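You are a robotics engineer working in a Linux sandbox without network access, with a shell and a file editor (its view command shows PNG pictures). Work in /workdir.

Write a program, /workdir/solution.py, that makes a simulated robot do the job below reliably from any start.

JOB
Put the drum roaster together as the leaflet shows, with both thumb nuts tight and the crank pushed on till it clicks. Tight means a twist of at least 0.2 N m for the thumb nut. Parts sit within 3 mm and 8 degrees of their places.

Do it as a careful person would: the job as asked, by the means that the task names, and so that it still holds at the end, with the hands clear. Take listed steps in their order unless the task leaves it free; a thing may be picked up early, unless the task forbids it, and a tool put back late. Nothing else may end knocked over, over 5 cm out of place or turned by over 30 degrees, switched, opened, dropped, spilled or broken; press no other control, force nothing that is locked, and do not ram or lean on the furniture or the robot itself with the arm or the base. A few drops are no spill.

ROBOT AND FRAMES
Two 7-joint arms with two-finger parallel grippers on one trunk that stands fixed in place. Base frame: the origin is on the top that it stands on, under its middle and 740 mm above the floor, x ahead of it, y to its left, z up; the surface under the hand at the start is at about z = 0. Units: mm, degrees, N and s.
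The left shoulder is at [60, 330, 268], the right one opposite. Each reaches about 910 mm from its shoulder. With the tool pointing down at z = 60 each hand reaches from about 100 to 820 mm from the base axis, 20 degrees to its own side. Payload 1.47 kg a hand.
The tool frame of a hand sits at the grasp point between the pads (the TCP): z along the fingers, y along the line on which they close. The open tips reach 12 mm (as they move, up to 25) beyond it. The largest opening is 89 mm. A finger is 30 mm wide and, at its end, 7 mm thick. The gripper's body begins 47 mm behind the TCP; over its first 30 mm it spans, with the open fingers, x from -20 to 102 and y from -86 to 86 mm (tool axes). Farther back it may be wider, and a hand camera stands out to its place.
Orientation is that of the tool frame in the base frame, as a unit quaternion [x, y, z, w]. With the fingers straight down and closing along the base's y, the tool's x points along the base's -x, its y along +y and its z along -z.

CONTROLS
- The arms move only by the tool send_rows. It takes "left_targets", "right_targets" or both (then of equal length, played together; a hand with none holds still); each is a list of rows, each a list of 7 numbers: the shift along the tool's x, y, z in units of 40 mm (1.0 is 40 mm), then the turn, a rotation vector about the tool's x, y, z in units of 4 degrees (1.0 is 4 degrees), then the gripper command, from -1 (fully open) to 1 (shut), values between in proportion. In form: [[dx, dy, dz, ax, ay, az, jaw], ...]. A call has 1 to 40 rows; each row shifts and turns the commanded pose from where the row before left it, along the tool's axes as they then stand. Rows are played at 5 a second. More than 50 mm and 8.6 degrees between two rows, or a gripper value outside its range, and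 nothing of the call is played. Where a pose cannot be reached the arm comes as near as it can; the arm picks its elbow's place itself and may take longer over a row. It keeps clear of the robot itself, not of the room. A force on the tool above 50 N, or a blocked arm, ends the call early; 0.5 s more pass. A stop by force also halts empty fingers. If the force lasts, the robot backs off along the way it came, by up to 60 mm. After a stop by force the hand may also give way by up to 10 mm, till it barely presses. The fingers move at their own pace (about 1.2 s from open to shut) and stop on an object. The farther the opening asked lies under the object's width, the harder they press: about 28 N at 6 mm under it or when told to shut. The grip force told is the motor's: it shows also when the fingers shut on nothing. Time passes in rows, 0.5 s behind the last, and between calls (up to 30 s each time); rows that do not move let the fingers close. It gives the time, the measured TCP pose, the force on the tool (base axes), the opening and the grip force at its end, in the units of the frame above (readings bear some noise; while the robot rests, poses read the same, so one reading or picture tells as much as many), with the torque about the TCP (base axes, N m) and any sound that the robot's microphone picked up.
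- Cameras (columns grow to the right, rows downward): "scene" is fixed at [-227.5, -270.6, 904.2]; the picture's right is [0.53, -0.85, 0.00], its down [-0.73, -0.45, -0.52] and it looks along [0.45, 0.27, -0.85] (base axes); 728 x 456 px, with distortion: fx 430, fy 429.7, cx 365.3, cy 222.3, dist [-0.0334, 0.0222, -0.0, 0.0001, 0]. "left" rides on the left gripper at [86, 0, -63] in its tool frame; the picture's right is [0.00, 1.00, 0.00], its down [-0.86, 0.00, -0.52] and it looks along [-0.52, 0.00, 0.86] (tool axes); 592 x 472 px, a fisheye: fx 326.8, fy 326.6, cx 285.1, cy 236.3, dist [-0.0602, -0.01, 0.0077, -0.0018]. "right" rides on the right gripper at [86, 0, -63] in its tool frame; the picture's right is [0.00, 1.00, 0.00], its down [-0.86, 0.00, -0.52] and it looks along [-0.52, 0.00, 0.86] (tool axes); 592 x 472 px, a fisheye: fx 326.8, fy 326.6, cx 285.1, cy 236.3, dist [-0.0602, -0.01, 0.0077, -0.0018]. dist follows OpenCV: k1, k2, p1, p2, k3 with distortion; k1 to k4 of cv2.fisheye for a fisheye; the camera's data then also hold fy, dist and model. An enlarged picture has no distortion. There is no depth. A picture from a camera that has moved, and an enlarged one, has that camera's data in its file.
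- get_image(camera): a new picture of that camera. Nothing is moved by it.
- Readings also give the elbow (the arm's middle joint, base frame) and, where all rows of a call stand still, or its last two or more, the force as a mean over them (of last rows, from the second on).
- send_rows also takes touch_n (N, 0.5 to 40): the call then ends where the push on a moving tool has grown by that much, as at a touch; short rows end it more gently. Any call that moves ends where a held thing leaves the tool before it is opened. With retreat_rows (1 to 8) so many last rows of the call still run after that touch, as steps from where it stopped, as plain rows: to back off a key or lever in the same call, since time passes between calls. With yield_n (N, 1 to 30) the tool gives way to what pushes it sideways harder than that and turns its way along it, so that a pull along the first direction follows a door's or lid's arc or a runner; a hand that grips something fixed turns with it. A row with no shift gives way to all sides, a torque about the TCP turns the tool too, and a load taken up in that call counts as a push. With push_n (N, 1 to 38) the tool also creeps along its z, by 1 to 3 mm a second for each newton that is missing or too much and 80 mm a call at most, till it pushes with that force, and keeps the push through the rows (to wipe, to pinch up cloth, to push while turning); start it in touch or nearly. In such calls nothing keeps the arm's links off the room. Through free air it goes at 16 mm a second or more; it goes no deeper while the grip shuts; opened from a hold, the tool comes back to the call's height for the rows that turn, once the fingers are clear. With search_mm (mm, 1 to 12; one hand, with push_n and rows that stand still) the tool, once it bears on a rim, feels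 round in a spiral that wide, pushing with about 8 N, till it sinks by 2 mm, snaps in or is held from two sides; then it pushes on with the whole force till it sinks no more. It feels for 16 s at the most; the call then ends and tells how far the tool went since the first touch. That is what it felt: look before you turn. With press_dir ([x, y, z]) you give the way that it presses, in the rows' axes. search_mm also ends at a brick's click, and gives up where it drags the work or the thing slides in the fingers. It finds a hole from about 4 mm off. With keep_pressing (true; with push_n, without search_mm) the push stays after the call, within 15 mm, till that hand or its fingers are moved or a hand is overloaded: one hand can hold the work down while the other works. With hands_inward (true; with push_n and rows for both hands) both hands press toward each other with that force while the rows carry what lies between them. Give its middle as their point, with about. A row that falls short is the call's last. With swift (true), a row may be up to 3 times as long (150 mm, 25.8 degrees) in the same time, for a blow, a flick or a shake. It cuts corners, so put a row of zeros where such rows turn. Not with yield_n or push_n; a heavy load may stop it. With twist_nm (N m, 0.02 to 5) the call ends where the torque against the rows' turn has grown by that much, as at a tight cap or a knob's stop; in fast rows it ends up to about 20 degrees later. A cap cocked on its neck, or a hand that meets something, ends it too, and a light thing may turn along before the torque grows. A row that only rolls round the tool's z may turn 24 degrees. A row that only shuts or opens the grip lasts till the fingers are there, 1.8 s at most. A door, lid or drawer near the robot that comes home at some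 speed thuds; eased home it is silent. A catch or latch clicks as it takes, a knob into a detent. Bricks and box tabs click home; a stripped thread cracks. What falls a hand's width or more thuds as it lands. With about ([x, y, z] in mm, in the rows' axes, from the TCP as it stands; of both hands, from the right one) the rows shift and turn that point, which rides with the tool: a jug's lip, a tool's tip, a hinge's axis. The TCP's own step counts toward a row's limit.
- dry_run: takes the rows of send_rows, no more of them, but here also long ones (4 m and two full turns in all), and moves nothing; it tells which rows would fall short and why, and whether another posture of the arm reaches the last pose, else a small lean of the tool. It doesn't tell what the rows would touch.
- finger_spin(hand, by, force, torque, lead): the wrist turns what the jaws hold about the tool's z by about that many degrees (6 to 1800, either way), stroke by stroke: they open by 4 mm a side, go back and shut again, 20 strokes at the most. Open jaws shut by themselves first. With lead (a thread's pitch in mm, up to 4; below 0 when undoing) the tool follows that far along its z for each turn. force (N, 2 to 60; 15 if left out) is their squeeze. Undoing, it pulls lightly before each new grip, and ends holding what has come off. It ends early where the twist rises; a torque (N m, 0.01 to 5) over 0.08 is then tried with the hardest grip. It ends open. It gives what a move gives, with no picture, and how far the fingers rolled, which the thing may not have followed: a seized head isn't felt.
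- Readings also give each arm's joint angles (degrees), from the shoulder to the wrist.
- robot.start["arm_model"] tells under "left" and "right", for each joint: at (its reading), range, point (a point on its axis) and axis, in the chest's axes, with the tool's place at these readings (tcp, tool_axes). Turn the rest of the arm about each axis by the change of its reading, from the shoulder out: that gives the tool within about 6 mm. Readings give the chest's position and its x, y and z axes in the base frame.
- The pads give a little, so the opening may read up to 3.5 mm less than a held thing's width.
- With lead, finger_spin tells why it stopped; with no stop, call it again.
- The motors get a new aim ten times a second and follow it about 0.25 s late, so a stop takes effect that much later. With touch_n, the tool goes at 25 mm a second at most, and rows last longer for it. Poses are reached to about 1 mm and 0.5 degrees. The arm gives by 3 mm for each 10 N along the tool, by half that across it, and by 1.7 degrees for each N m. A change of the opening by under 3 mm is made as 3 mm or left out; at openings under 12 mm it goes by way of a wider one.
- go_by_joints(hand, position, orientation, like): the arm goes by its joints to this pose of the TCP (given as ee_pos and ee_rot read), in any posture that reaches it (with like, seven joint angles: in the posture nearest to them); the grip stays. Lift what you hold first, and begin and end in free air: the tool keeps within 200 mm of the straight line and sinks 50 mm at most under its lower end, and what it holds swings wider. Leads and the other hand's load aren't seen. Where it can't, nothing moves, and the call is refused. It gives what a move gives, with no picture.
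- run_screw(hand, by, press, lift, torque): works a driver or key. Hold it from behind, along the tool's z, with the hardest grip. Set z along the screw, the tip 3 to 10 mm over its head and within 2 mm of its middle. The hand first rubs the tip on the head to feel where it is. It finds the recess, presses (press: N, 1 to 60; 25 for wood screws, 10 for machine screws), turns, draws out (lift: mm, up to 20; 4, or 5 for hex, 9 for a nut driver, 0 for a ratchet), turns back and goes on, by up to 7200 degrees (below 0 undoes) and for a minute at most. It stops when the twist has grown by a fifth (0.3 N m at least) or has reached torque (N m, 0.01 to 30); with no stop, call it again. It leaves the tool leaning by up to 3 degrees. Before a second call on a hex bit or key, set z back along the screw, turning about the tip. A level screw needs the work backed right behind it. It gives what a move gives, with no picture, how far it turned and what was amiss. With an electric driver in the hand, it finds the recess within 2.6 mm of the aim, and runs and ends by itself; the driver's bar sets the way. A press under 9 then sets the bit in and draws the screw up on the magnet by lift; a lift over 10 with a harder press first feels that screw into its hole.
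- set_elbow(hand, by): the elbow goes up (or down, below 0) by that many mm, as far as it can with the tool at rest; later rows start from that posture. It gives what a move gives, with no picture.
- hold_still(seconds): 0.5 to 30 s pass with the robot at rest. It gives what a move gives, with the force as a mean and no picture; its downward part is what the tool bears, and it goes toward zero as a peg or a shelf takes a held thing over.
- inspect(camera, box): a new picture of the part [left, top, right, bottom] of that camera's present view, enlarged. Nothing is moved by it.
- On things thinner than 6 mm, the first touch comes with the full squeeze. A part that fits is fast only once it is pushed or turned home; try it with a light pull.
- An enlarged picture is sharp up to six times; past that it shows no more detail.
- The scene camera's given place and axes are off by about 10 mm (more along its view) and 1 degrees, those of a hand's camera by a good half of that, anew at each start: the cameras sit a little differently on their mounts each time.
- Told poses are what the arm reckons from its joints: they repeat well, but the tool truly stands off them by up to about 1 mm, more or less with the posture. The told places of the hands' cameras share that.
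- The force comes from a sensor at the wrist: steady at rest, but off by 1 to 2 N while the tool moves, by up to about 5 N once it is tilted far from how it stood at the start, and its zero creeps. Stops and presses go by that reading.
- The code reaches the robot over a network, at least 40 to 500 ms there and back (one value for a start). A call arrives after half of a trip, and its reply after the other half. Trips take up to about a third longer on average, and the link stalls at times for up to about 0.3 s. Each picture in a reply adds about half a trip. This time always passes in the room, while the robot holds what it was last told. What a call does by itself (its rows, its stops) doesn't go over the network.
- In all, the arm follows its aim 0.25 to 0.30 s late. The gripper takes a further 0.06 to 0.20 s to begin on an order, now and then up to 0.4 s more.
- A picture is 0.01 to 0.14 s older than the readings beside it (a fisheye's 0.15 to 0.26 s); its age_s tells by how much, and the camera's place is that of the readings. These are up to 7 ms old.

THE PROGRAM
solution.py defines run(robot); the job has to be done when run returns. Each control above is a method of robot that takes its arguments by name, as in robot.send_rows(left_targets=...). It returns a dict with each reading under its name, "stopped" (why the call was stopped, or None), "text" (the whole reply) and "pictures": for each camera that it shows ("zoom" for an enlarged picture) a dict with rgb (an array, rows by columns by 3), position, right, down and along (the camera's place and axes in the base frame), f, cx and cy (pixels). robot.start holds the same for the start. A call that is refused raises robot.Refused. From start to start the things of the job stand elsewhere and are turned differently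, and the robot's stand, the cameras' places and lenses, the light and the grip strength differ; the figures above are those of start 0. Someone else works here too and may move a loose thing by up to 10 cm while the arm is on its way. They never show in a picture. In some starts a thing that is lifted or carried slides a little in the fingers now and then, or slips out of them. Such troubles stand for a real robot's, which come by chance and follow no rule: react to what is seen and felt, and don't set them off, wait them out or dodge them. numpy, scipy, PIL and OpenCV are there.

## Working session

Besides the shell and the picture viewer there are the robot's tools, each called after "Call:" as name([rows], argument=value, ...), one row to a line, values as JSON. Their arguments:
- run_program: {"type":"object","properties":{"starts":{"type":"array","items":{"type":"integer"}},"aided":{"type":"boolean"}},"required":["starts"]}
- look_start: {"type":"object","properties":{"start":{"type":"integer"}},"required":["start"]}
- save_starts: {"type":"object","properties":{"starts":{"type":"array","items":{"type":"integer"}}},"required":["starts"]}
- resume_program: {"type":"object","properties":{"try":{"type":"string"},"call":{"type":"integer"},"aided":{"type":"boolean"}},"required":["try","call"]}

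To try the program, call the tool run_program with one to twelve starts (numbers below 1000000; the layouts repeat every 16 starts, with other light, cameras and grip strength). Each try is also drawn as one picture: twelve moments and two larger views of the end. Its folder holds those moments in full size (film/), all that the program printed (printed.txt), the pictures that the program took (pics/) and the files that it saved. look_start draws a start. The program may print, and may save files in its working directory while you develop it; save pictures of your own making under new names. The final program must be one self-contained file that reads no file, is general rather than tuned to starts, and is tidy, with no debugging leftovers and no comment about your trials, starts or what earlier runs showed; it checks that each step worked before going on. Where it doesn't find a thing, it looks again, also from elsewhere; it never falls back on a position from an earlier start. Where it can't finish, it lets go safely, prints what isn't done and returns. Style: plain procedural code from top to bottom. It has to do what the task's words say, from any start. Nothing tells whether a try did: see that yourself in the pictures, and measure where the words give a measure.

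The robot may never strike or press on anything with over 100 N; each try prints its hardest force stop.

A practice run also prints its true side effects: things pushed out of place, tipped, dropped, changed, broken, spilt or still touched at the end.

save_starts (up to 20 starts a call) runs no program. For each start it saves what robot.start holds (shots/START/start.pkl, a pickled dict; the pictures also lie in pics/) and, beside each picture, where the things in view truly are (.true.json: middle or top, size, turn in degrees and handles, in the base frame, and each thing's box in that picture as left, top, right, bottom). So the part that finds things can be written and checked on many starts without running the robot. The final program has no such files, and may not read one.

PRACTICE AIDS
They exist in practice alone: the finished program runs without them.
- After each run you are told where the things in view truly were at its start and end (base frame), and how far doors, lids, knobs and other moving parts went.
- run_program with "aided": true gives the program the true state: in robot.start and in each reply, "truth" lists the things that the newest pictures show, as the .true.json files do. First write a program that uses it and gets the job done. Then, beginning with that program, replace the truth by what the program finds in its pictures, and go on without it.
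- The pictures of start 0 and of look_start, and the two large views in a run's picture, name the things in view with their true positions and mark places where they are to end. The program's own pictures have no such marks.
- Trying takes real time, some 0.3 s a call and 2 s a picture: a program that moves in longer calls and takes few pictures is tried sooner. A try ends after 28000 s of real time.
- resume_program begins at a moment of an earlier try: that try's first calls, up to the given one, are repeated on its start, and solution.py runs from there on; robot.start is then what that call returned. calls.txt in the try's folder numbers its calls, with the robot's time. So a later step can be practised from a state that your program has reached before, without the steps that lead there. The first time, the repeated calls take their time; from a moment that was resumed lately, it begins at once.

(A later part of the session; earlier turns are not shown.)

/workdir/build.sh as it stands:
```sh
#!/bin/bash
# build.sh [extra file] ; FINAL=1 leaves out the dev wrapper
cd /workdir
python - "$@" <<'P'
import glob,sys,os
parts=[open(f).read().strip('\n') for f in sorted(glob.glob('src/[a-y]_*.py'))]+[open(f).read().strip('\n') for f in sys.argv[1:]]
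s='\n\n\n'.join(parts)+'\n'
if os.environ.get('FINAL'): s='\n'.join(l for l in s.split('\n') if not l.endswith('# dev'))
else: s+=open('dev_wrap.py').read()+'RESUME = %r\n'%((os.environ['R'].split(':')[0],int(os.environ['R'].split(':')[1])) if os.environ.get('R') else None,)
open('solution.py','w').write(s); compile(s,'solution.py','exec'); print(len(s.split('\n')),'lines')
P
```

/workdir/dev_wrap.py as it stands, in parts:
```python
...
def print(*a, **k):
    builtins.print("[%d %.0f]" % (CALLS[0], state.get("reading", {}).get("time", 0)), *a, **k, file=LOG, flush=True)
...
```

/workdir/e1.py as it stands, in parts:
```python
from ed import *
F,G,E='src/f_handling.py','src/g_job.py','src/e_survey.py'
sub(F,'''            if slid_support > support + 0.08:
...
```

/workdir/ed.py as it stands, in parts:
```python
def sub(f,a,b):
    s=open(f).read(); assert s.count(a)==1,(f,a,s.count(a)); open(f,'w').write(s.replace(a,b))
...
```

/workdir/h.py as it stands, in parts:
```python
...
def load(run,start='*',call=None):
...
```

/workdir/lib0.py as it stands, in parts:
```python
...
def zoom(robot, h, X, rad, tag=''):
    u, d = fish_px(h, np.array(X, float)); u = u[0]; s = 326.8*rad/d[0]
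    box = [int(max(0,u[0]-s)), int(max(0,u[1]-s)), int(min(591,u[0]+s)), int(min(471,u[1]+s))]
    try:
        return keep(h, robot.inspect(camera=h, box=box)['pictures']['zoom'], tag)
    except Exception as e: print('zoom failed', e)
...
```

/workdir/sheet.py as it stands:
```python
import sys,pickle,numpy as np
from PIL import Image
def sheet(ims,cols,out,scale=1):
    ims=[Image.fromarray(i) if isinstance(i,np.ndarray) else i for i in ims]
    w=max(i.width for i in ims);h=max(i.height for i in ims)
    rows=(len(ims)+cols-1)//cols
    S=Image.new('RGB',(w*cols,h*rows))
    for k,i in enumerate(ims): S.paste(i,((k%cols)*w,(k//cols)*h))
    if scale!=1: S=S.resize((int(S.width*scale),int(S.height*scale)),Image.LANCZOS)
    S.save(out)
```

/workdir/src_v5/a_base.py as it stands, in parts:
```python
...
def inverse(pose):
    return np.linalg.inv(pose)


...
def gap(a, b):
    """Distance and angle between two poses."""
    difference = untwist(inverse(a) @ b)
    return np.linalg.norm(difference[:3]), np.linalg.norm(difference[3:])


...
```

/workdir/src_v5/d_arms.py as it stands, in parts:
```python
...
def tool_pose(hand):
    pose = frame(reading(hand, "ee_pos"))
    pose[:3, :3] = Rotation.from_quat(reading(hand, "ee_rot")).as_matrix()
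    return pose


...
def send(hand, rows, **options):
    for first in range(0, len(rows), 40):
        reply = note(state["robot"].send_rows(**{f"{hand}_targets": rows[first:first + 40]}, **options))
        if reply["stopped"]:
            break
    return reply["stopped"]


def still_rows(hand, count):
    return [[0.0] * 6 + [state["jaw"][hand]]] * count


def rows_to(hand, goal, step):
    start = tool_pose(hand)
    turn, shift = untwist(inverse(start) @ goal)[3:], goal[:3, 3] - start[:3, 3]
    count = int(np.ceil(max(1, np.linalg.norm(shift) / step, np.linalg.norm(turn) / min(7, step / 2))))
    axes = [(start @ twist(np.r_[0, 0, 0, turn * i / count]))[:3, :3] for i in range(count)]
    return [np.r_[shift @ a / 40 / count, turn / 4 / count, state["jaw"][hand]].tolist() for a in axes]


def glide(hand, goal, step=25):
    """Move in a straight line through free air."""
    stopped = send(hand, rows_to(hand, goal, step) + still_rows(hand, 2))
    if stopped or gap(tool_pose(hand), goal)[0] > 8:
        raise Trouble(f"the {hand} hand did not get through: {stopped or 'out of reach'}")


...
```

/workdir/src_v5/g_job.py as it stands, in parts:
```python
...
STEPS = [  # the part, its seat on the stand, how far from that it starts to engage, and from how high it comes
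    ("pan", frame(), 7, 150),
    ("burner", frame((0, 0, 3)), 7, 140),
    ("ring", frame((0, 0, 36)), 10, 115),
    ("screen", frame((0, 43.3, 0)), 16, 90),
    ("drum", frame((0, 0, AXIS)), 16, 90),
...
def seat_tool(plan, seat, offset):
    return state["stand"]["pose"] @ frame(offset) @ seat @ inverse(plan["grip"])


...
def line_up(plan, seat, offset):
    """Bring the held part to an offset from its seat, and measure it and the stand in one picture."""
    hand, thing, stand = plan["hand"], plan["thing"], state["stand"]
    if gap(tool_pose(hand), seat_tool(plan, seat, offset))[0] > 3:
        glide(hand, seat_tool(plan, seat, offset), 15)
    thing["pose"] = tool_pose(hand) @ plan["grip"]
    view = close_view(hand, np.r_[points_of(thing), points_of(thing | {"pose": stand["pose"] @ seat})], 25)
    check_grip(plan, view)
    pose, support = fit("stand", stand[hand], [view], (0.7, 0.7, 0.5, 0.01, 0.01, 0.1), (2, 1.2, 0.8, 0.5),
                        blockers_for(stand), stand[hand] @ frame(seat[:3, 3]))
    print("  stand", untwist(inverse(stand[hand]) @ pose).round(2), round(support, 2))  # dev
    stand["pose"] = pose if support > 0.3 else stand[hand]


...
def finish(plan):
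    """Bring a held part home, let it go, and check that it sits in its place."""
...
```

```bash
cd /workdir && python - <<'P'
from sheet import *
import json
ims=[Image.open(f'runs/050_start18815/pics/{n}_zoom.png').convert('RGB') for n in (266,272,279,286,291,305)]
for n in (266,272,279,286,291,305): print(n,json.load(open([f for f in __import__('glob').glob(f'runs/050_start18815/pics/{n}_zoom*json')][0]))['position'])
sheet(ims,3,'v/a.png',0.55)
P
grep -nE "^\[2(3[0-9]|4[0-9]|5[0-9]|6[0-9]) " runs/051_start18815/log.txt | cut -d: -f2- | sed -E 's/  +/ /g' | cut -c1-130 | head -60
```

```text
266 [468.5, -185.4, 201.8]
272 [341.4, -109.0, 411.6]
279 [468.9, -184.6, 410.6]
286 [498.6, -184.5, 151.3]
291 [160.3, -213.3, 203.9]
305 [310.7, 191.7, 411.2]
[230 400] sight drum [-0.13 -0.27 0.08 0. 0.04 -0. ] 0.66
[231 402] . send r 6 {'touch_n': 6} [386.0, -189.6, 70.4] F [0.5, 0.0, -0.2] T [0.0, 0.09, 0.0] w 33.9 
[232 403] . send r 5 [382.7, -189.9, 71.5] F [1.3, -0.3, 0.0] T [0.01, 0.11, 0.01] w 33.9 
[233 405] . send r 3 [382.6, -189.8, 71.5] F [0.4, 0.0, -0.3] T [0.01, 0.09, -0.01] w 22.1 
[234 407] TRUTH roasting drum [325.0, -192.0, 59.0] -87.0 90
[234 407] . send r 4 [382.3, -189.5, 79.0] F [0.8, -0.1, -4.3] T [0.02, -0.15, -0.01] w 22.1 
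[235 409] held roasting drum [-57. -0.9 20.4 90. ] [ 327. -192. 122.]
[235 409] . send r 7 [384.1, -190.3, 142.1] F [0.4, 0.0, -4.5] T [0.01, -0.21, 0.0] w 22.1 
[236 409] grip drum [-0.39 0.14 0.08 0. 0.08 -0.08] 0.8
[237 411] HELD roasting drum [-11.7 0.1 68.9 4. ] [ 372. -191. 281.]
[237 411] . go_b r 0 [384.5, -190.4, 349.8] F [0.0, 0.4, -4.3] T [-0.04, 0.01, -0.01] w 21.8 [ 22 -24 1 120 0 84 20] [ 23 -24 0 12
[238 412] . send r 2 [384.5, -190.1, 349.8] F [0.4, -0.2, -4.3] T [0.03, 0.01, 0.0] w 21.8 
[239 415] . go_b r 0 [331.6, -23.8, 350.3] F [0.2, 0.0, -3.9] T [-0.04, 0.02, -0.01] w 21.8 [ 46 -13 2 111 1 82 132] [ 48 -13 0 11
[240 416] . send r 2 [331.5, -23.8, 350.1] F [0.4, -0.1, -4.2] T [-0.04, 0.05, 0.0] w 21.8 
[241 416] grip drum [-17.42 -7.07 -0.11 -0.02 -0.15 -94.58] 0.74
[241 416] Trouble: the drum has slid too far in the fingers.
[241 416] SNAP
[242 420] TRUTH roasting drum [330.0, -11.0, 281.0] -175.0 4
[242 420] . send r 5 [331.6, -23.8, 350.1] F [0.3, -0.2, -4.3] T [-0.03, 0.04, 0.0] w 21.8 
[243 421] . send r 2 [331.5, -23.8, 350.1] F [0.3, -0.1, -4.2] T [-0.03, 0.05, 0.0] w 21.8 
[244 424] TRUTH roasting drum [318.0, -229.0, 271.0] -91.0 5
[244 424] . go_b r 0 [329.9, -229.7, 340.1] F [0.5, 0.0, -4.3] T [-0.01, 0.04, 0.0] w 21.8 [ 20 -37 0 131 0 86 20] [ 20 -37 0 131 
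[245 426] TRUTH roasting drum [334.0, -191.0, 310.0] -88.0 40
[245 426] . go_b r 0 [390.9, -189.1, 350.4] F [0.1, 0.0, -5.0] T [0.0, -0.11, -0.01] w 21.8 [ 19 14 -4 83 12 127 16] [ 15 14 0 83 
[246 427] . send r 2 [390.8, -189.1, 350.3] F [0.2, 0.0, -5.3] T [0.0, -0.09, -0.01] w 21.8 
[247 427] grip drum [-0.02 0.17 0.18 0.11 0.16 -0.12] 0.69
[248 436] TRUTH roasting drum [287.0, -194.0, 118.0] -88.0 40
[248 436] . send r 40 {'touch_n': 6} [344.3, -191.1, 158.2] F [0.2, 0.1, -5.2] T [0.0, -0.12, 0.0] w 21.8 
[249 438] TRUTH roasting drum [283.0, -193.0, 98.0] -88.0 40
[249 438] . send r 5 {'touch_n': 6} [340.1, -190.9, 138.4] F [0.1, -0.1, -5.2] T [0.02, -0.12, -0.02] w 21.8 
[250 442] TRUTH roasting drum [282.0, -194.0, 85.0] -88.0 40
[250 442] . send r 24 {'touch_n': 3} [339.3, -191.8, 125.1] F [0.3, 0.0, -5.0] T [0.02, 0.06, -0.03] w 21.8 stopped in row 16 (rig
[251 443] TRUTH roasting drum [296.0, -193.0, 69.0] -88.0 56
[251 443] TRUTH drum rest [328.0, -192.0, 6.0] -87.0 0
[251 443] . send r 3 [340.8, -191.3, 125.9] F [1.4, 0.1, 0.9] T [-0.01, 0.24, -0.02] w 27.2 
[252 445] TRUTH roasting drum [329.0, -196.0, 52.0] -92.0 90
[252 445] TRUTH drum rest [333.0, -196.0, 6.0] -92.0 0
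[252 445] . send r 7 [389.6, -189.2, 174.0] F [0.2, -0.2, -1.2] T [0.01, 0.16, -0.03] w 27.2 
[253 445] sight drum [ 2.78 -3.5 0.12 0.02 0.06 -4.32] 0.65
[253 445] SNAP
[253 445] PLAN drum left 22 13 False None
[254 449] . go_b r 0 [440.8, -329.2, 397.4] F [0.2, -0.1, -0.3] T [0.02, 0.04, 0.0] w 27.2 [ 1 -17 0 107 0 91 0] [ 0 -17 0 107 0 9
[255 451] . send r 2 [439.9, -330.1, 398.4] F [0.5, -0.2, -0.1] T [0.03, 0.09, 0.0] w 27.2 
[256 454] . go_b l 0 [522.9, 227.2, 347.3] F [0.0, 0.2, 0.8] T [-0.04, -0.01, -0.01] w 8.0 [ 6 -1 6 98 0 82 -56] [ 13 -1 -1 98 0 8
[257 457] . go_b l 0 [252.1, -193.2, 270.2] F [0.0, -0.1, 1.1] T [0.0, 0.0, -0.01] w 8.0 [ 70 16 0 90 0 75 -112] [ 70 16 0 90 0 74
[258 458] . go_b l 0 [251.8, -193.6, 141.8] F [0.1, 0.3, 0.7] T [-0.05, 0.0, 0.0] w 8.0 [ 68 22 2 103 0 56 -112] [ 70 22 0 103 0 5
[259 459] . send l 2 [251.6, -193.6, 142.0] F [0.0, 0.5, 0.6] T [-0.09, -0.02, -0.01] w 8.0 
[260 461] . send l 3 [251.6, -193.7, 141.9] F [0.1, 0.1, 0.6] T [-0.03, 0.0, 0.0] w 33.9 
[261 461] sight drum [-1.42 0.67 0.44 -0. -0.28 0.07] 0.47
[262 464] . send l 11 {'touch_n': 6} [250.8, -192.5, 96.8] F [0.2, 0.1, 0.9] T [-0.04, 0.03, -0.01] w 33.9 
[263 464] sight drum [ 0.12 -0.42 -0.19 0. -0.02 0.06] 0.5
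[264 466] . send l 7 {'touch_n': 6} [249.8, -193.4, 71.9] F [0.1, 0.2, 0.5] T [-0.05, -0.01, -0.01] w 33.9 
[265 468] . send l 5 [253.8, -193.8, 71.9] F [-1.0, -0.1, 1.3] T [-0.09, 0.0, -0.04] w 33.9 
[266 470] . send l 3 [254.0, -193.7, 71.9] F [0.6, 0.4, 0.8] T [-0.06, 0.02, 0.0] w 22.1 
[267 471] TRUTH roasting drum [329.0, -196.0, 60.0] -92.0 90
[267 471] . send l 4 [253.9, -193.7, 79.8] F [0.1, 0.6, -3.2] T [-0.1, 0.27, -0.01] w 22.1 
[268 473] held roasting drum [-75.2 -0.3 20.2 90. ] [ 329. -197. 121.]
[268 473] . send l 7 [253.9, -194.3, 141.2] F [0.4, 0.0, -3.3] T [-0.01, 0.33, -0.02] w 22.1 
[269 473] grip drum [-0.38 0.05 0.01 0. -0.32 -0.34] 0.74
```

View /workdir/v/a.png

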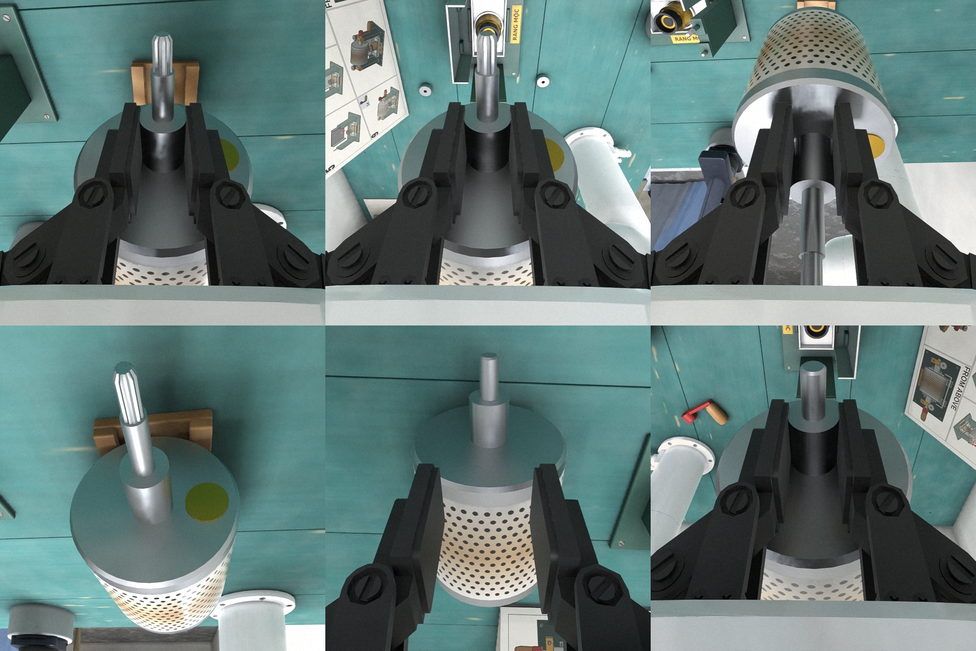

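```bash
cd /workdir && python - <<'P'
from ed import *
sub('src/d_arms.py','''def glide(hand, goal, step=25):
    """Move in a straight line through free air."""
    stopped = send(hand, rows_to(hand, goal, step) + still_rows(hand, 2))
''','''def glide(hand, goal, step=25, **options):
    """Move in a straight line through free air."""
    stopped = send(hand, rows_to(hand, goal, step) + still_rows(hand, 2), **options)
''')
sub('src/g_job.py','''    if gap(tool_pose(hand), seat_tool(plan, seat, offset))[0] > 3:
        glide(hand, seat_tool(plan, seat, offset), 15)
''','''    pace = {"step": 4, "touch_n": 7} if thing["kind"] == "drum" else {"step": 15}  # the drum may swing down on the way
    if gap(tool_pose(hand), seat_tool(plan, seat, offset))[0] > 3:
        glide(hand, seat_tool(plan, seat, offset), **pace)
''')
P
cat > x_swing.py <<'P'
_recover, ONCE = recover, []
def recover(plan):
    if not ONCE:
        ONCE.append(1)
        plan["grip"] = inverse(plan["tool"])
        line_up(plan, plan["seat"], (0, 0, 90))
        finish(plan)
    else:
        _recover(plan)
STEPS[:] = STEPS[:5]
P
R=051_start18815:241 ./build.sh x_swing.py; sed -n 238,243p runs/051_start18815/calls.txt
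```

```text
2152 lines
238 412.0 s send_rows
239 415.1 s go_by_joints
240 416.1 s send_rows
241 416.2 s inspect
242 420.1 s send_rows
243 421.1 s send_rows
```

Call:
resume_program(try="051_start18815", call=241, aided=true)

```text
start 18815: the program ran to its end; ended at 505 s after 43 calls; force stops 0; side effects: none; picture: runs/052_start18815/film.png
truly, at the start (base frame, mm): chaff pan middle [152.0, -25.0, 9.0], turned -70.0 degrees; spirit burner middle [164.0, 237.0, 21.0], turned 128.0 degrees; flame ring middle [246.0, -80.0, 9.0], turned 35.0 degrees; wind screen middle [295.0, 261.0, 48.0], turned 87.0 degrees; roasting drum middle [326.0, -192.0, 52.0], turned -88.0 degrees; bearing cap middle [423.0, 354.0, 7.0], turned 3.0 degrees; bearing cap middle [371.0, 263.0, 7.0], turned 35.0 degrees; thumb nut middle [207.0, 147.0, 7.0], turned 165.0 degrees; thumb nut middle [442.0, 192.0, 7.0], turned -12.0 degrees; roaster crank middle [121.0, -197.0, 11.0], turned 35.0 degrees; leaflet middle [598.0, 67.0, 133.0], turned -85.0 degrees; drum rest middle [317.0, -192.0, 6.0], turned -88.0 degrees; mill crank middle [308.0, 527.0, 15.0], turned 5.0 degrees
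truly, at the end (base frame, mm): chaff pan middle [326.0, 42.0, 15.0], turned 96.0 degrees; spirit burner middle [326.0, 41.0, 30.0], turned -175.0 degrees; flame ring middle [326.0, 41.0, 51.0], turned -129.0 degrees; wind screen middle [370.0, 46.0, 54.0], turned -85.0 degrees; roasting drum middle [326.0, 33.0, 125.0], turned -175.0 degrees; bearing cap middle [423.0, 354.0, 7.0], turned 3.0 degrees; bearing cap middle [371.0, 263.0, 7.0], turned 35.0 degrees; thumb nut middle [207.0, 147.0, 7.0], turned 165.0 degrees; thumb nut middle [442.0, 192.0, 7.0], turned -12.0 degrees; roaster crank middle [121.0, -197.0, 11.0], turned 35.0 degrees; burr spindle middle [346.0, 636.0, 67.0], turned -85.0 degrees; drilled block middle [346.0, 636.0, 10.0], turned -85.0 degrees; mill crank middle [308.0, 527.0, 15.0], turned 5.0 degrees; grounds drawer middle [204.0, 613.0, 22.0], turned -85.0 degrees; wooden crank grip middle [186.0, 516.0, 19.0], turned -85.0 degrees; leaflet middle [529.0, 814.0, 133.0], turned -85.0 degrees
```

```bash
cd /workdir && sed -E 's/  +/ /g' runs/052_*/log.txt | cut -c1-150 | head -30; grep -E "inspect|Trouble|Error" runs/052_*/log.txt | cut -c1-150
```

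```text
[241 416] SNAP
[242 421] held roasting drum [-12.8 -0.4 68.9 5. ] [331. -13. 209.]
[242 421] . send r 31 {'touch_n': 7} [331.6, -25.5, 278.0] F [0.5, -0.5, -2.4] T [-0.04, 0.13, 0.0] w 21.8 stopped in row 21 (right hand): touch
[242 421] Trouble: the right hand did not get through: stopped in row 21 (right hand): the force on the tool changed by as much as was asked; the comm
[242 421] SNAP
[243 423] . send r 5 [331.6, -25.4, 277.9] F [0.4, -0.6, -2.8] T [-0.04, 0.09, -0.01] w 21.8 
[244 424] TRUTH roasting drum [331.0, -13.0, 281.0] -176.0 4
[244 424] . go_b r 0 [331.3, -25.4, 349.7] F [0.4, -0.2, -4.4] T [-0.02, 0.07, -0.01] w 21.8 [ 44 -14 4 111 1 82 133] [ 48 -13 0 111 0 83 134]
[245 425] . send r 2 [331.3, -25.3, 349.8] F [0.4, -0.2, -4.4] T [-0.02, 0.08, -0.01] w 21.8 
[246 428] TRUTH roasting drum [374.0, -190.0, 281.0] -89.0 4
[246 428] . go_b r 0 [386.6, -189.8, 349.7] F [0.4, -0.1, -4.3] T [0.01, 0.02, 0.0] w 21.8 [ 22 -24 1 120 0 84 21] [ 23 -23 0 120 0 84 21]
[247 429] . send r 2 [386.6, -189.5, 349.8] F [0.4, -0.1, -4.5] T [0.01, 0.03, 0.0] w 21.8 
[248 429] grip drum [-16.82 -10.43 -0.44 0.37 -0.2 -94. ] 0.72
[249 440] TRUTH roasting drum [291.0, -195.0, 113.0] -88.0 37
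[249 440] . send r 40 {'touch_n': 6} [345.3, -192.2, 157.0] F [0.3, -0.1, -5.1] T [0.01, -0.1, -0.01] w 21.8 
[250 441] TRUTH roasting drum [284.0, -195.0, 98.0] -88.0 41
[250 441] . send r 5 {'touch_n': 6} [340.9, -192.3, 137.8] F [0.4, 0.1, -5.4] T [-0.01, -0.08, 0.0] w 21.8 
[251 445] TRUTH roasting drum [284.0, -194.0, 85.0] -88.0 41
[251 445] . send r 24 {'touch_n': 3} [341.3, -191.0, 123.8] F [0.5, -0.1, -4.0] T [0.0, 0.09, -0.02] w 21.8 stopped in row 17 (right hand): touch
[252 447] TRUTH roasting drum [296.0, -192.0, 69.0] -88.0 56
[252 447] TRUTH drum rest [324.0, -192.0, 6.0] -87.0 0
[252 447] . send r 3 [341.6, -191.1, 124.6] F [1.2, 0.0, 0.6] T [-0.04, 0.19, 0.01] w 27.2 
[253 449] TRUTH roasting drum [325.0, -188.0, 52.0] -81.0 90
[253 449] TRUTH drum rest [332.0, -187.0, 6.0] -81.0 0
[253 449] . send r 7 [390.5, -188.6, 173.4] F [0.2, 0.0, -1.4] T [-0.01, 0.17, -0.01] w 27.2 
[254 449] sight drum [-0.45 3. 0.19 -0.03 0.04 6.72] 0.63
[254 449] SNAP
[254 449] PLAN drum right 22 10 False None
[255 451] . go_b r 0 [390.2, -188.1, 270.5] F [0.4, -0.2, -1.2] T [0.03, 0.17, -0.04] w 27.2 [ 18 14 -2 95 11 114 14] [ 18 14 -3 95 11 115 13]
[256 455] . go_b r 0 [249.2, -200.3, 141.9] F [0.6, -0.2, -0.3] T [0.03, 0.09, -0.01] w 27.2 [ 36 -46 -2 169 -1 58 -154] [ 34 -46 0 169 0 58 -155]
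[242 421] Trouble: the right hand did not get through: stopped in row 21 (right hand): the force on the tool changed by as much as was asked; the comm
[282 500]   inspect drum [ 0.44 -0.63 -0.04  0.   -0.16  0.04] 0.75
```

```bash
cd /workdir && FINAL=1 ./build.sh && python lint.py; awk 'length>120' solution.py | wc -l; diff final_v1.py solution.py; cp solution.py final_v2.py
```

```text
2035 lines
unused ['run'] dups set()
0
954c954
< def glide(hand, goal, step=25):
---
> def glide(hand, goal, step=25, **options):
956c956
<     stopped = send(hand, rows_to(hand, goal, step) + still_rows(hand, 2))
---
>     stopped = send(hand, rows_to(hand, goal, step) + still_rows(hand, 2), **options)
1783a1784
>     pace = {"step": 4, "touch_n": 7} if thing["kind"] == "drum" else {"step": 15}  # the drum may swing down on the way
1785c1786
<         glide(hand, seat_tool(plan, seat, offset), 15)
---
>         glide(hand, seat_tool(plan, seat, offset), **pace)
```

Call:
run_program(starts=[20015,31214,42413,53612,64811])

```text
start 20015: the program ran to its end; ended at 1016 s after 387 calls; force stops 0; side effects: none; picture: runs/053_start20015/film.png
truly, at the start (base frame, mm): chaff pan middle [152.0, -25.0, 9.0], turned -70.0 degrees; spirit burner middle [164.0, 237.0, 21.0], turned 128.0 degrees; flame ring middle [246.0, -80.0, 9.0], turned 35.0 degrees; wind screen middle [295.0, 261.0, 48.0], turned 87.0 degrees; roasting drum middle [326.0, -192.0, 52.0], turned -88.0 degrees; bearing cap middle [423.0, 354.0, 7.0], turned 3.0 degrees; bearing cap middle [371.0, 263.0, 7.0], turned 35.0 degrees; thumb nut middle [207.0, 147.0, 7.0], turned 165.0 degrees; thumb nut middle [442.0, 192.0, 7.0], turned -12.0 degrees; roaster crank middle [121.0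, -197.0, 11.0], turned 35.0 degrees; drum rest middle [317.0, -192.0, 6.0], turned -88.0 degrees; leaflet middle [598.0, 67.0, 133.0], turned -85.0 degrees
truly, at the end (base frame, mm): chaff pan middle [326.0, 42.0, 15.0], turned 95.0 degrees; spirit burner middle [326.0, 41.0, 30.0], turned 4.0 degrees; flame ring middle [326.0, 41.0, 51.0], turned -129.0 degrees; wind screen middle [369.0, 45.0, 54.0], turned -84.0 degrees; roasting drum middle [326.0, 34.0, 125.0], turned 5.0 degrees; bearing cap middle [318.0, 127.0, 132.0], turned 95.0 degrees; bearing cap middle [334.0, -43.0, 132.0], turned -85.0 degrees; thumb nut middle [336.0, 128.0, 146.0], turned 105.0 degrees; thumb nut middle [351.0, -41.0, 146.0], turned 68.0 degrees; roaster crank middle [334.0, -88.0, 98.0], turned -175.0 degrees; burr spindle middle [346.0, 636.0, 67.0], turned -85.0 degrees; drilled block middle [346.0, 636.0, 10.0], turned -85.0 degrees; mill crank middle [308.0, 527.0, 15.0], turned 5.0 degrees; grounds drawer middle [204.0, 613.0, 22.0], turned -85.0 degrees; wooden crank grip middle [186.0, 516.0, 19.0], turned -85.0 degrees; leaflet middle [529.0, 814.0, 133.0], turned -85.0 degrees

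start 31214: the program ran to its end; ended at 1292 s after 522 calls; force stops 0; side effects: none; picture: runs/053_start31214/film.png
truly, at the start (base frame, mm): chaff pan middle [124.0, 46.0, 9.0], turned 37.0 degrees; spirit burner middle [426.0, 320.0, 21.0], turned -5.0 degrees; flame ring middle [203.0, -117.0, 9.0], turned 148.0 degrees; wind screen middle [221.0, 432.0, 48.0], turned 86.0 degrees; roasting drum middle [359.0, -75.0, 52.0], turned -77.0 degrees; bearing cap middle [302.0, 420.0, 7.0], turned -34.0 degrees; bearing cap middle [180.0, 222.0, 7.0], turned -114.0 degrees; thumb nut middle [261.0, 263.0, 7.0], turned -132.0 degrees; thumb nut middle [434.0, 185.0, 7.0], turned -15.0 degrees; roaster crank middle [110.0, -146.0, 11.0], turned -45.0 degrees; drum rest middle [351.0, -77.0, 6.0], turned -77.0 degrees; leaflet middle [590.0, 135.0, 133.0], turned -84.0 degrees
truly, at the end (base frame, mm): chaff pan middle [319.0, 134.0, 15.0], turned 94.0 degrees; spirit burner middle [320.0, 134.0, 30.0], turned 129.0 degrees; flame ring middle [320.0, 134.0, 51.0], turned 124.0 degrees; wind screen middle [362.0, 137.0, 54.0], turned -86.0 degrees; roasting drum middle [319.0, 127.0, 125.0], turned 4.0 degrees; bearing cap middle [313.0, 220.0, 132.0], turned 94.0 degrees; bearing cap middle [324.0, 50.0, 132.0], turned -88.0 degrees; thumb nut middle [342.0, 51.0, 146.0], turned 44.0 degrees; thumb nut middle [331.0, 220.0, 146.0], turned 0.0 degrees; roaster crank middle [323.0, 5.0, 98.0], turned -176.0 degrees; burr spindle middle [355.0, 728.0, 67.0], turned -86.0 degrees; mill crank middle [314.0, 620.0, 15.0], turned 4.0 degrees; wooden crank grip middle [192.0, 612.0, 19.0], turned -86.0 degrees; drilled block middle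 [355.0, 728.0, 10.0], turned -86.0 degrees; grounds drawer middle [212.0, 709.0, 22.0], turned -86.0 degrees; drum rest middle [350.0, -77.0, 6.0], turned -77.0 degrees
Trouble: the pan is not where it was.

start 42413: the program ran to its end; ended at 1428 s after 647 calls; force stops 0; side effects: none; picture: runs/053_start42413/film.png
truly, at the start (base frame, mm): chaff pan middle [151.0, 54.0, 9.0], turned -91.0 degrees; spirit burner middle [411.0, 146.0, 21.0], turned -77.0 degrees; flame ring middle [86.0, -181.0, 9.0], turned 65.0 degrees; wind screen middle [459.0, 343.0, 48.0], turned -159.0 degrees; roasting drum middle [331.0, -159.0, 52.0], turned -102.0 degrees; bearing cap middle [169.0, 227.0, 7.0], turned 60.0 degrees; bearing cap middle [323.0, 240.0, 7.0], turned -11.0 degrees; thumb nut middle [411.0, 252.0, 7.0], turned -50.0 degrees; thumb nut middle [366.0, 364.0, 7.0], turned -166.0 degrees; roaster crank middle [176.0, -305.0, 11.0], turned 133.0 degrees; leaflet middle [602.0, 4.0, 133.0], turned -91.0 degrees; drum rest middle [323.0, -158.0, 6.0], turned -102.0 degrees; wooden crank grip middle [292.0, 510.0, 19.0], turned -95.0 degrees; mill crank middle [414.0, 500.0, 15.0], turned -5.0 degrees
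truly, at the end (base frame, mm): chaff pan middle [346.0, 19.0, 15.0], turned -95.0 degrees; spirit burner middle [347.0, 18.0, 30.0], turned 52.0 degrees; flame ring middle [347.0, 18.0, 51.0], turned -106.0 degrees; wind screen middle [390.0, 15.0, 54.0], turned -95.0 degrees; roasting drum middle [346.0, 10.0, 125.0], turned -5.0 degrees; bearing cap middle [339.0, -66.0, 132.0], turned -95.0 degrees; bearing cap middle [354.0, 103.0, 132.0], turned 85.0 degrees; thumb nut middle [371.0, 102.0, 146.0], turned -12.0 degrees; thumb nut middle [357.0, -67.0, 146.0], turned 46.0 degrees; roaster crank middle [329.0, -111.0, 99.0], turned 175.0 degrees; grounds drawer middle [326.0, 602.0, 22.0], turned -95.0 degrees; burr spindle middle [470.0, 600.0, 67.0], turned -95.0 degrees; wooden crank grip middle [292.0, 510.0, 19.0], turned -95.0 degrees; drilled block middle [470.0, 600.0, 10.0], turned -95.0 degrees; mill crank middle [414.0, 500.0, 15.0], turned -5.0 degrees
Trouble: the right hand was stopped: stopped (right hand): the held thing left the tool; the commanded pose is now the measured one.
Trouble: the left hand was stopped: stopped (left hand): the held thing left the tool; the commanded pose is now the measured one.
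Trouble: the right hand was stopped: stopped (right hand): the held thing left the tool; the commanded pose is now the measured one.
Trouble: the right hand did not get through: stopped in row 5 (right hand): the held thing left the tool; the commanded pose is now the measured one.
Trouble: the left hand did not get through: stopped in row 1 (left hand): the held thing left the tool; the commanded pose is now the measured one.

start 53612: the program ran to its end; ended at 979 s after 388 calls; force stops 0; side effects: none; picture: runs/053_start53612/film.png
truly, at the start (base frame, mm): chaff pan middle [223.0, 122.0, 9.0], turned 20.0 degrees; spirit burner middle [389.0, 130.0, 21.0], turned -115.0 degrees; flame ring middle [224.0, 38.0, 9.0], turned 85.0 degrees; wind screen middle [535.0, 266.0, 48.0], turned -126.0 degrees; roasting drum middle [397.0, -231.0, 52.0], turned -92.0 degrees; bearing cap middle [490.0, 24.0, 7.0], turned -83.0 degrees; bearing cap middle [450.0, 115.0, 7.0], turned 19.0 degrees; thumb nut middle [354.0, 219.0, 7.0], turned -14.0 degrees; thumb nut middle [227.0, 272.0, 7.0], turned -175.0 degrees; roaster crank middle [471.0, -333.0, 11.0], turned 178.0 degrees; leaflet middle [643.0, -51.0, 133.0], turned -90.0 degrees; drum rest middle [388.0, -231.0, 6.0], turned -92.0 degrees
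truly, at the end (base frame, mm): chaff pan middle [370.0, -49.0, 15.0], turned 90.0 degrees; spirit burner middle [371.0, -48.0, 30.0], turned 34.0 degrees; flame ring middle [371.0, -48.0, 51.0], turned 93.0 degrees; wind screen middle [413.0, -49.0, 54.0], turned -91.0 degrees; roasting drum middle [370.0, -56.0, 125.0], turned -1.0 degrees; bearing cap middle [369.0, -134.0, 132.0], turned 90.0 degrees; bearing cap middle [371.0, 37.0, 132.0], turned 90.0 degrees; thumb nut middle [388.0, 36.0, 146.0], turned 84.0 degrees; thumb nut middle [387.0, -134.0, 146.0], turned 40.0 degrees; roaster crank middle [365.0, -178.0, 98.0], turned 179.0 degrees; burr spindle middle [450.0, 541.0, 67.0], turned -90.0 degrees; grounds drawer middle [306.0, 532.0, 22.0], turned -90.0 degrees; drilled block middle [450.0, 541.0, 10.0], turned -90.0 degrees; wooden crank grip middle [279.0, 437.0, 19.0], turned -90.0 degrees; mill crank middle [401.0, 436.0, 15.0], turned 0.0 degrees

start 64811: the program ran to its end; ended at 1053 s after 437 calls; force stops 0; side effects: none; picture: runs/053_start64811/film.png
truly, at the start (base frame, mm): chaff pan middle [139.0, -184.0, 9.0], turned 33.0 degrees; spirit burner middle [466.0, 59.0, 21.0], turned -100.0 degrees; flame ring middle [323.0, 110.0, 9.0], turned -150.0 degrees; wind screen middle [155.0, 164.0, 48.0], turned -56.0 degrees; roasting drum middle [391.0, -308.0, 52.0], turned -84.0 degrees; bearing cap middle [392.0, 298.0, 7.0], turned -17.0 degrees; bearing cap middle [122.0, -9.0, 7.0], turned 129.0 degrees; thumb nut middle [238.0, -61.0, 7.0], turned 171.0 degrees; thumb nut middle [265.0, 81.0, 7.0], turned 163.0 degrees; roaster crank middle [477.0, -412.0, 11.0], turned -110.0 degrees; leaflet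 middle [637.0, -22.0, 133.0], turned -85.0 degrees; drum rest middle [382.0, -309.0, 6.0], turned -84.0 degrees
truly, at the end (base frame, mm): chaff pan middle [373.0, -86.0, 15.0], turned -84.0 degrees; spirit burner middle [374.0, -86.0, 30.0], turned -116.0 degrees; flame ring middle [374.0, -85.0, 51.0], turned -14.0 degrees; wind screen middle [417.0, -81.0, 54.0], turned -84.0 degrees; roasting drum middle [374.0, -95.0, 125.0], turned 6.0 degrees; bearing cap middle [365.0, -2.0, 132.0], turned 96.0 degrees; bearing cap middle [384.0, -171.0, 132.0], turned 97.0 degrees; thumb nut middle [382.0, 1.0, 146.0], turned 34.0 degrees; thumb nut middle [401.0, -168.0, 146.0], turned 25.0 degrees; roaster crank middle [388.0, -216.0, 98.0], turned 8.0 degrees; burr spindle middle [380.0, 509.0, 67.0], turned -83.0 degrees; leaflet middle [559.0, 691.0, 133.0], turned -83.0 degrees; drilled block middle [380.0, 509.0, 10.0], turned -83.0 degrees; grounds drawer middle [238.0, 482.0, 22.0], turned -83.0 degrees; mill hopper middle [312.0, 833.0, 28.0], turned -83.0 degrees; mill crank middle [345.0, 399.0, 15.0], turned 7.0 degrees
Trouble: the burner is not where it was.
```

Call:
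run_program(starts=[76010,87209,98408,109607,120806])

```text
start 76010: the program ran to its end; ended at 1090 s after 474 calls; force stops 0; side effects: none; picture: runs/054_start76010/film.png
truly, at the start (base frame, mm): chaff pan middle [90.0, 122.0, 9.0], turned 15.0 degrees; spirit burner middle [406.0, 226.0, 21.0], turned -93.0 degrees; flame ring middle [238.0, -345.0, 9.0], turned 52.0 degrees; wind screen middle [299.0, 263.0, 48.0], turned -147.0 degrees; roasting drum middle [231.0, -232.0, 52.0], turned -91.0 degrees; bearing cap middle [340.0, 153.0, 7.0], turned 7.0 degrees; bearing cap middle [232.0, 99.0, 7.0], turned -160.0 degrees; thumb nut middle [451.0, 169.0, 7.0], turned 124.0 degrees; thumb nut middle [190.0, 313.0, 7.0], turned 59.0 degrees; roaster crank middle [186.0, -30.0, 11.0], turned 173.0 degrees; leaflet middle [538.0, -152.0, 133.0], turned -106.0 degrees; drum rest middle [222.0, -232.0, 6.0], turned -91.0 degrees
truly, at the end (base frame, mm): chaff pan middle [340.0, -35.0, 15.0], turned -91.0 degrees; spirit burner middle [340.0, -35.0, 30.0], turned -8.0 degrees; flame ring middle [340.0, -34.0, 51.0], turned -99.0 degrees; wind screen middle [384.0, -35.0, 54.0], turned -91.0 degrees; roasting drum middle [339.0, -42.0, 125.0], turned -1.0 degrees; bearing cap middle [339.0, -120.0, 132.0], turned -91.0 degrees; bearing cap middle [342.0, 51.0, 132.0], turned -91.0 degrees; thumb nut middle [359.0, 50.0, 146.0], turned 127.0 degrees; thumb nut middle [356.0, -120.0, 146.0], turned -127.0 degrees; roaster crank middle [333.0, -164.0, 98.0], turned 179.0 degrees; burr spindle middle [425.0, 554.0, 67.0], turned -91.0 degrees; grounds drawer middle [281.0, 547.0, 22.0], turned -91.0 degrees; drilled block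 middle [425.0, 554.0, 10.0], turned -91.0 degrees; wooden crank grip middle [253.0, 452.0, 19.0], turned -91.0 degrees; mill crank middle [375.0, 450.0, 15.0], turned -1.0 degrees; leaflet middle [627.0, 711.0, 133.0], turned -91.0 degrees
Trouble: the cap is not where it was.

start 87209: the program ran to its end; ended at 1017 s after 432 calls; force stops 0; side effects: none; picture: runs/054_start87209/film.png
truly, at the start (base frame, mm): chaff pan middle [133.0, -79.0, 9.0], turned 80.0 degrees; spirit burner middle [438.0, 118.0, 21.0], turned 177.0 degrees; flame ring middle [216.0, 104.0, 9.0], turned 110.0 degrees; wind screen middle [41.0, 158.0, 48.0], turned 138.0 degrees; roasting drum middle [343.0, -313.0, 52.0], turned -103.0 degrees; bearing cap middle [278.0, 112.0, 7.0], turned -148.0 degrees; bearing cap middle [270.0, 193.0, 7.0], turned 105.0 degrees; thumb nut middle [417.0, -128.0, 7.0], turned 177.0 degrees; thumb nut middle [138.0, 29.0, 7.0], turned 0.0 degrees; roaster crank middle [280.0, -460.0, 11.0], turned 23.0 degrees; leaflet middle [602.0, -109.0, 133.0], turned -96.0 degrees; drum rest middle [335.0, -311.0, 6.0], turned -103.0 degrees
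truly, at the end (base frame, mm): chaff pan middle [330.0, -82.0, 15.0], turned -95.0 degrees; spirit burner middle [330.0, -81.0, 30.0], turned 61.0 degrees; flame ring middle [330.0, -81.0, 51.0], turned -125.0 degrees; wind screen middle [372.0, -86.0, 54.0], turned -95.0 degrees; roasting drum middle [328.0, -90.0, 125.0], turned 174.0 degrees; bearing cap middle [337.0, 3.0, 132.0], turned -96.0 degrees; bearing cap middle [321.0, -167.0, 132.0], turned -96.0 degrees; thumb nut middle [356.0, 1.0, 146.0], turned -174.0 degrees; thumb nut middle [339.0, -168.0, 146.0], turned -133.0 degrees; roaster crank middle [316.0, -212.0, 98.0], turned 174.0 degrees; grounds drawer middle [319.0, 502.0, 22.0], turned -96.0 degrees; burr spindle middle [463.0, 498.0, 67.0], turned -96.0 degrees; drilled block middle [463.0, 498.0, 10.0], turned -96.0 degrees; wooden crank grip middle [283.0, 410.0, 19.0], turned -96.0 degrees; ring burr middle [328.0, 803.0, 13.0], turned -96.0 degrees; mill crank middle [405.0, 398.0, 15.0], turned -6.0 degrees

start 98408: the program ran to its end; ended at 968 s after 408 calls; force stops 0; side effects: none; picture: runs/054_start98408/film.png
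truly, at the start (base frame, mm): chaff pan middle [163.0, 174.0, 9.0], turned 1.0 degrees; spirit burner middle [459.0, -10.0, 21.0], turned 58.0 degrees; flame ring middle [106.0, -97.0, 9.0], turned 78.0 degrees; wind screen middle [423.0, 266.0, 48.0], turned -101.0 degrees; roasting drum middle [269.0, -193.0, 52.0], turned -91.0 degrees; bearing cap middle [141.0, 88.0, 7.0], turned 180.0 degrees; bearing cap middle [202.0, 254.0, 7.0], turned -84.0 degrees; thumb nut middle [328.0, 173.0, 7.0], turned -128.0 degrees; thumb nut middle [350.0, 218.0, 7.0], turned 162.0 degrees; roaster crank middle [193.0, -326.0, 11.0], turned 106.0 degrees; leaflet middle [600.0, -43.0, 133.0], turned -95.0 degrees; drum rest middle [260.0, -193.0, 6.0], turned -91.0 degrees
truly, at the end (base frame, mm): chaff pan middle [332.0, 12.0, 15.0], turned -94.0 degrees; spirit burner middle [333.0, 12.0, 30.0], turned 83.0 degrees; flame ring middle [334.0, 12.0, 51.0], turned -176.0 degrees; wind screen middle [376.0, 8.0, 54.0], turned -94.0 degrees; roasting drum middle [332.0, 3.0, 125.0], turned 176.0 degrees; bearing cap middle [339.0, 96.0, 132.0], turned -94.0 degrees; bearing cap middle [327.0, -74.0, 132.0], turned 86.0 degrees; thumb nut middle [345.0, -75.0, 146.0], turned 62.0 degrees; thumb nut middle [357.0, 95.0, 146.0], turned 171.0 degrees; roaster crank middle [321.0, -119.0, 98.0], turned 176.0 degrees; burr spindle middle [449.0, 594.0, 67.0], turned -94.0 degrees; grounds drawer middle [305.0, 594.0, 22.0], turned -94.0 degrees; wooden crank grip middle [272.0, 501.0, 19.0], turned -94.0 degrees; drilled block middle [449.0, 594.0, 10.0], turned -94.0 degrees; mill crank middle [394.0, 493.0, 15.0], turned -4.0 degrees

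start 109607: the program ran to its end; ended at 958 s after 392 calls; force stops 0; side effects: none; picture: runs/054_start109607/film.png
truly, at the start (base frame, mm): chaff pan middle [215.0, -192.0, 9.0], turned -98.0 degrees; spirit burner middle [430.0, -3.0, 21.0], turned 113.0 degrees; flame ring middle [190.0, -353.0, 9.0], turned -159.0 degrees; wind screen middle [146.0, 109.0, 48.0], turned -42.0 degrees; roasting drum middle [362.0, -363.0, 52.0], turned -88.0 degrees; bearing cap middle [254.0, 153.0, 7.0], turned 86.0 degrees; bearing cap middle [317.0, 84.0, 7.0], turned 69.0 degrees; thumb nut middle [280.0, 16.0, 7.0], turned -154.0 degrees; thumb nut middle [112.0, -216.0, 7.0], turned 151.0 degrees; roaster crank middle [430.0, -500.0, 11.0], turned -84.0 degrees; drum rest middle [353.0, -363.0, 6.0], turned -88.0 degrees
truly, at the end (base frame, mm): chaff pan middle [352.0, -176.0, 15.0], turned 83.0 degrees; spirit burner middle [352.0, -175.0, 30.0], turned -23.0 degrees; flame ring middle [352.0, -175.0, 51.0], turned 105.0 degrees; wind screen middle [395.0, -180.0, 54.0], turned -97.0 degrees; roasting drum middle [351.0, -183.0, 125.0], turned -7.0 degrees; bearing cap middle [342.0, -260.0, 132.0], turned -97.0 degrees; bearing cap middle [362.0, -91.0, 132.0], turned 83.0 degrees; thumb nut middle [379.0, -93.0, 146.0], turned 154.0 degrees; thumb nut middle [359.0, -262.0, 146.0], turned 79.0 degrees; roaster crank middle [336.0, -304.0, 98.0], turned 172.0 degrees; ring burr middle [367.0, 709.0, 13.0], turned -97.0 degrees; grounds drawer middle [352.0, 408.0, 22.0], turned -97.0 degrees; mill hopper middle [506.0, 732.0, 28.0], turned -97.0 degrees; burr spindle middle [496.0, 401.0, 67.0], turned -97.0 degrees

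start 120806: the program ran to its end; ended at 1088 s after 480 calls; force stops 0; side effects: none; picture: runs/054_start120806/film.png
truly, at the start (base frame, mm): chaff pan middle [169.0, -3.0, 9.0], turned 69.0 degrees; spirit burner middle [260.0, 270.0, 21.0], turned -179.0 degrees; flame ring middle [249.0, -455.0, 9.0], turned 132.0 degrees; wind screen middle [331.0, 101.0, 48.0], turned -179.0 degrees; roasting drum middle [390.0, -273.0, 52.0], turned -102.0 degrees; bearing cap middle [488.0, 26.0, 7.0], turned -74.0 degrees; bearing cap middle [460.0, 104.0, 7.0], turned -118.0 degrees; thumb nut middle [326.0, 169.0, 7.0], turned -68.0 degrees; thumb nut middle [199.0, -202.0, 7.0], turned -30.0 degrees; roaster crank middle [193.0, -283.0, 11.0], turned 17.0 degrees; leaflet middle [642.0, -44.0, 133.0], turned -88.0 degrees; drum rest middle [382.0, -271.0, 6.0], turned -102.0 degrees
truly, at the end (base frame, mm): chaff pan middle [370.0, -70.0, 15.0], turned -87.0 degrees; spirit burner middle [370.0, -69.0, 30.0], turned 36.0 degrees; flame ring middle [370.0, -69.0, 51.0], turned -54.0 degrees; wind screen middle [413.0, -68.0, 54.0], turned -87.0 degrees; roasting drum middle [370.0, -78.0, 125.0], turned 3.0 degrees; bearing cap middle [375.0, -155.0, 132.0], turned -87.0 degrees; bearing cap middle [365.0, 15.0, 132.0], turned -87.0 degrees; thumb nut middle [383.0, 16.0, 146.0], turned 148.0 degrees; thumb nut middle [392.0, -154.0, 146.0], turned -46.0 degrees; roaster crank middle [372.0, -200.0, 98.0], turned -177.0 degrees; burr spindle middle [411.0, 523.0, 67.0], turned -87.0 degrees; grounds drawer middle [268.0, 505.0, 22.0], turned -87.0 degrees; drilled block middle [411.0, 523.0, 10.0], turned -87.0 degrees; leaflet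 middle [601.0, 694.0, 133.0], turned -87.0 degrees; wooden crank grip middle [248.0, 409.0, 19.0], turned -87.0 degrees; mill crank middle [369.0, 416.0, 15.0], turned 3.0 degrees
Trouble: the nut is not where it was.
```

```bash
cd /workdir && cmp solution.py final_v2.py && cmp solution.py runs/054_start120806/solution.py && echo same && python - <<'P'
import numpy as np,glob
from sheet import *
# pan burner ring screen drum capL capR nutL nutR crank
R={20015:[326,42,326,41,326,41,369,45,326,34,318,127,334,-43,336,128,351,-41,334,-88],
31214:[319,134,320,134,320,134,362,137,319,127,313,220,324,50,331,220,342,51,323,5],
42413:[346,19,347,18,347,18,390,15,346,10,354,103,339,-66,371,102,357,-67,329,-111],
53612:[370,-49,371,-48,371,-48,413,-49,370,-56,371,37,369,-134,388,36,387,-134,365,-178],
64811:[373,-86,374,-86,374,-85,417,-81,374,-95,365,-2,384,-171,382,1,401,-168,388,-216],
76010:[340,-35,340,-35,340,-34,384,-35,339,-42,342,51,339,-120,359,50,356,-120,333,-164],
87209:[330,-82,330,-81,330,-81,372,-86,328,-90,337,3,321,-167,356,1,339,-168,316,-212],
98408:[332,12,333,12,334,12,376,8,332,3,339,96,327,-74,357,95,345,-75,321,-119],
109607:[352,-176,352,-175,352,-175,395,-180,351,-183,362,-91,342,-260,379,-93,359,-262,336,-304],
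120806:[370,-70,370,-69,370,-69,413,-68,370,-78,365,15,375,-155,383,16,392,-154,372,-200]}
N=np.array([(0,0),(0,0),(0,0),(0,43.5),(8,0),(-85,0),(85,0),(-85,18),(85,18),(129.5,0)])
for s,v in R.items():
    p=np.array(v,float).reshape(-1,2); x=p[8]-p[7]; x/=np.linalg.norm(x); M=np.array([x,[-x[1],x[0]]])
    e=(p-(p[7]+p[8])/2)@M.T+(0,18)-N
    print(s,'worst offset %.1f'%np.linalg.norm(e[:9],axis=1).max(),'crank along shaft %.1f'%e[9,0])
sheet([Image.open(sorted(glob.glob(glob.glob(f'runs/05[34]_start{s}')[0]+'/pics/*zoom.png'))[-1]).convert('RGB') for s in R],5,'v/a.png',0.35)
P
```

```text
same
20015 worst offset 1.0 crank along shaft 0.6
31214 worst offset 1.5 crank along shaft -0.2
42413 worst offset 1.4 crank along shaft 1.5
53612 worst offset 1.7 crank along shaft -0.4
64811 worst offset 1.6 crank along shaft 1.8
76010 worst offset 1.2 crank along shaft -0.1
87209 worst offset 1.1 crank along shaft 1.5
98408 worst offset 1.3 crank along shaft 1.3
109607 worst offset 1.1 crank along shaft 0.0
120806 worst offset 1.1 crank along shaft 0.5
```

View /workdir/v/a.png

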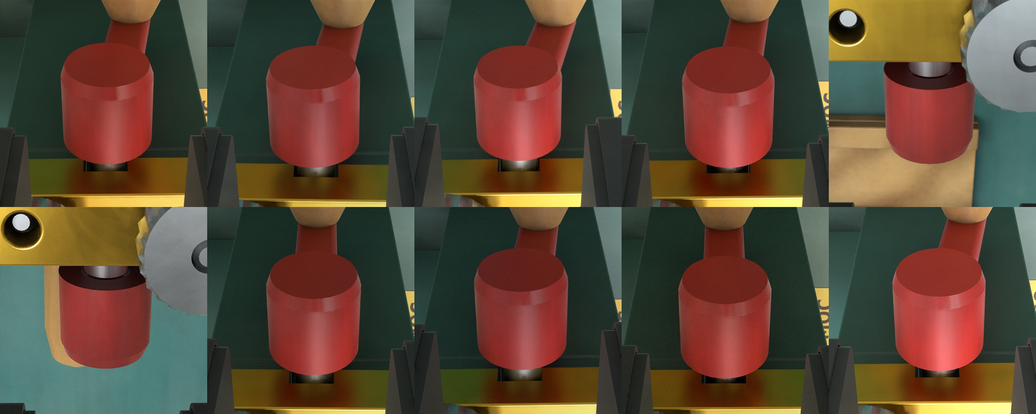

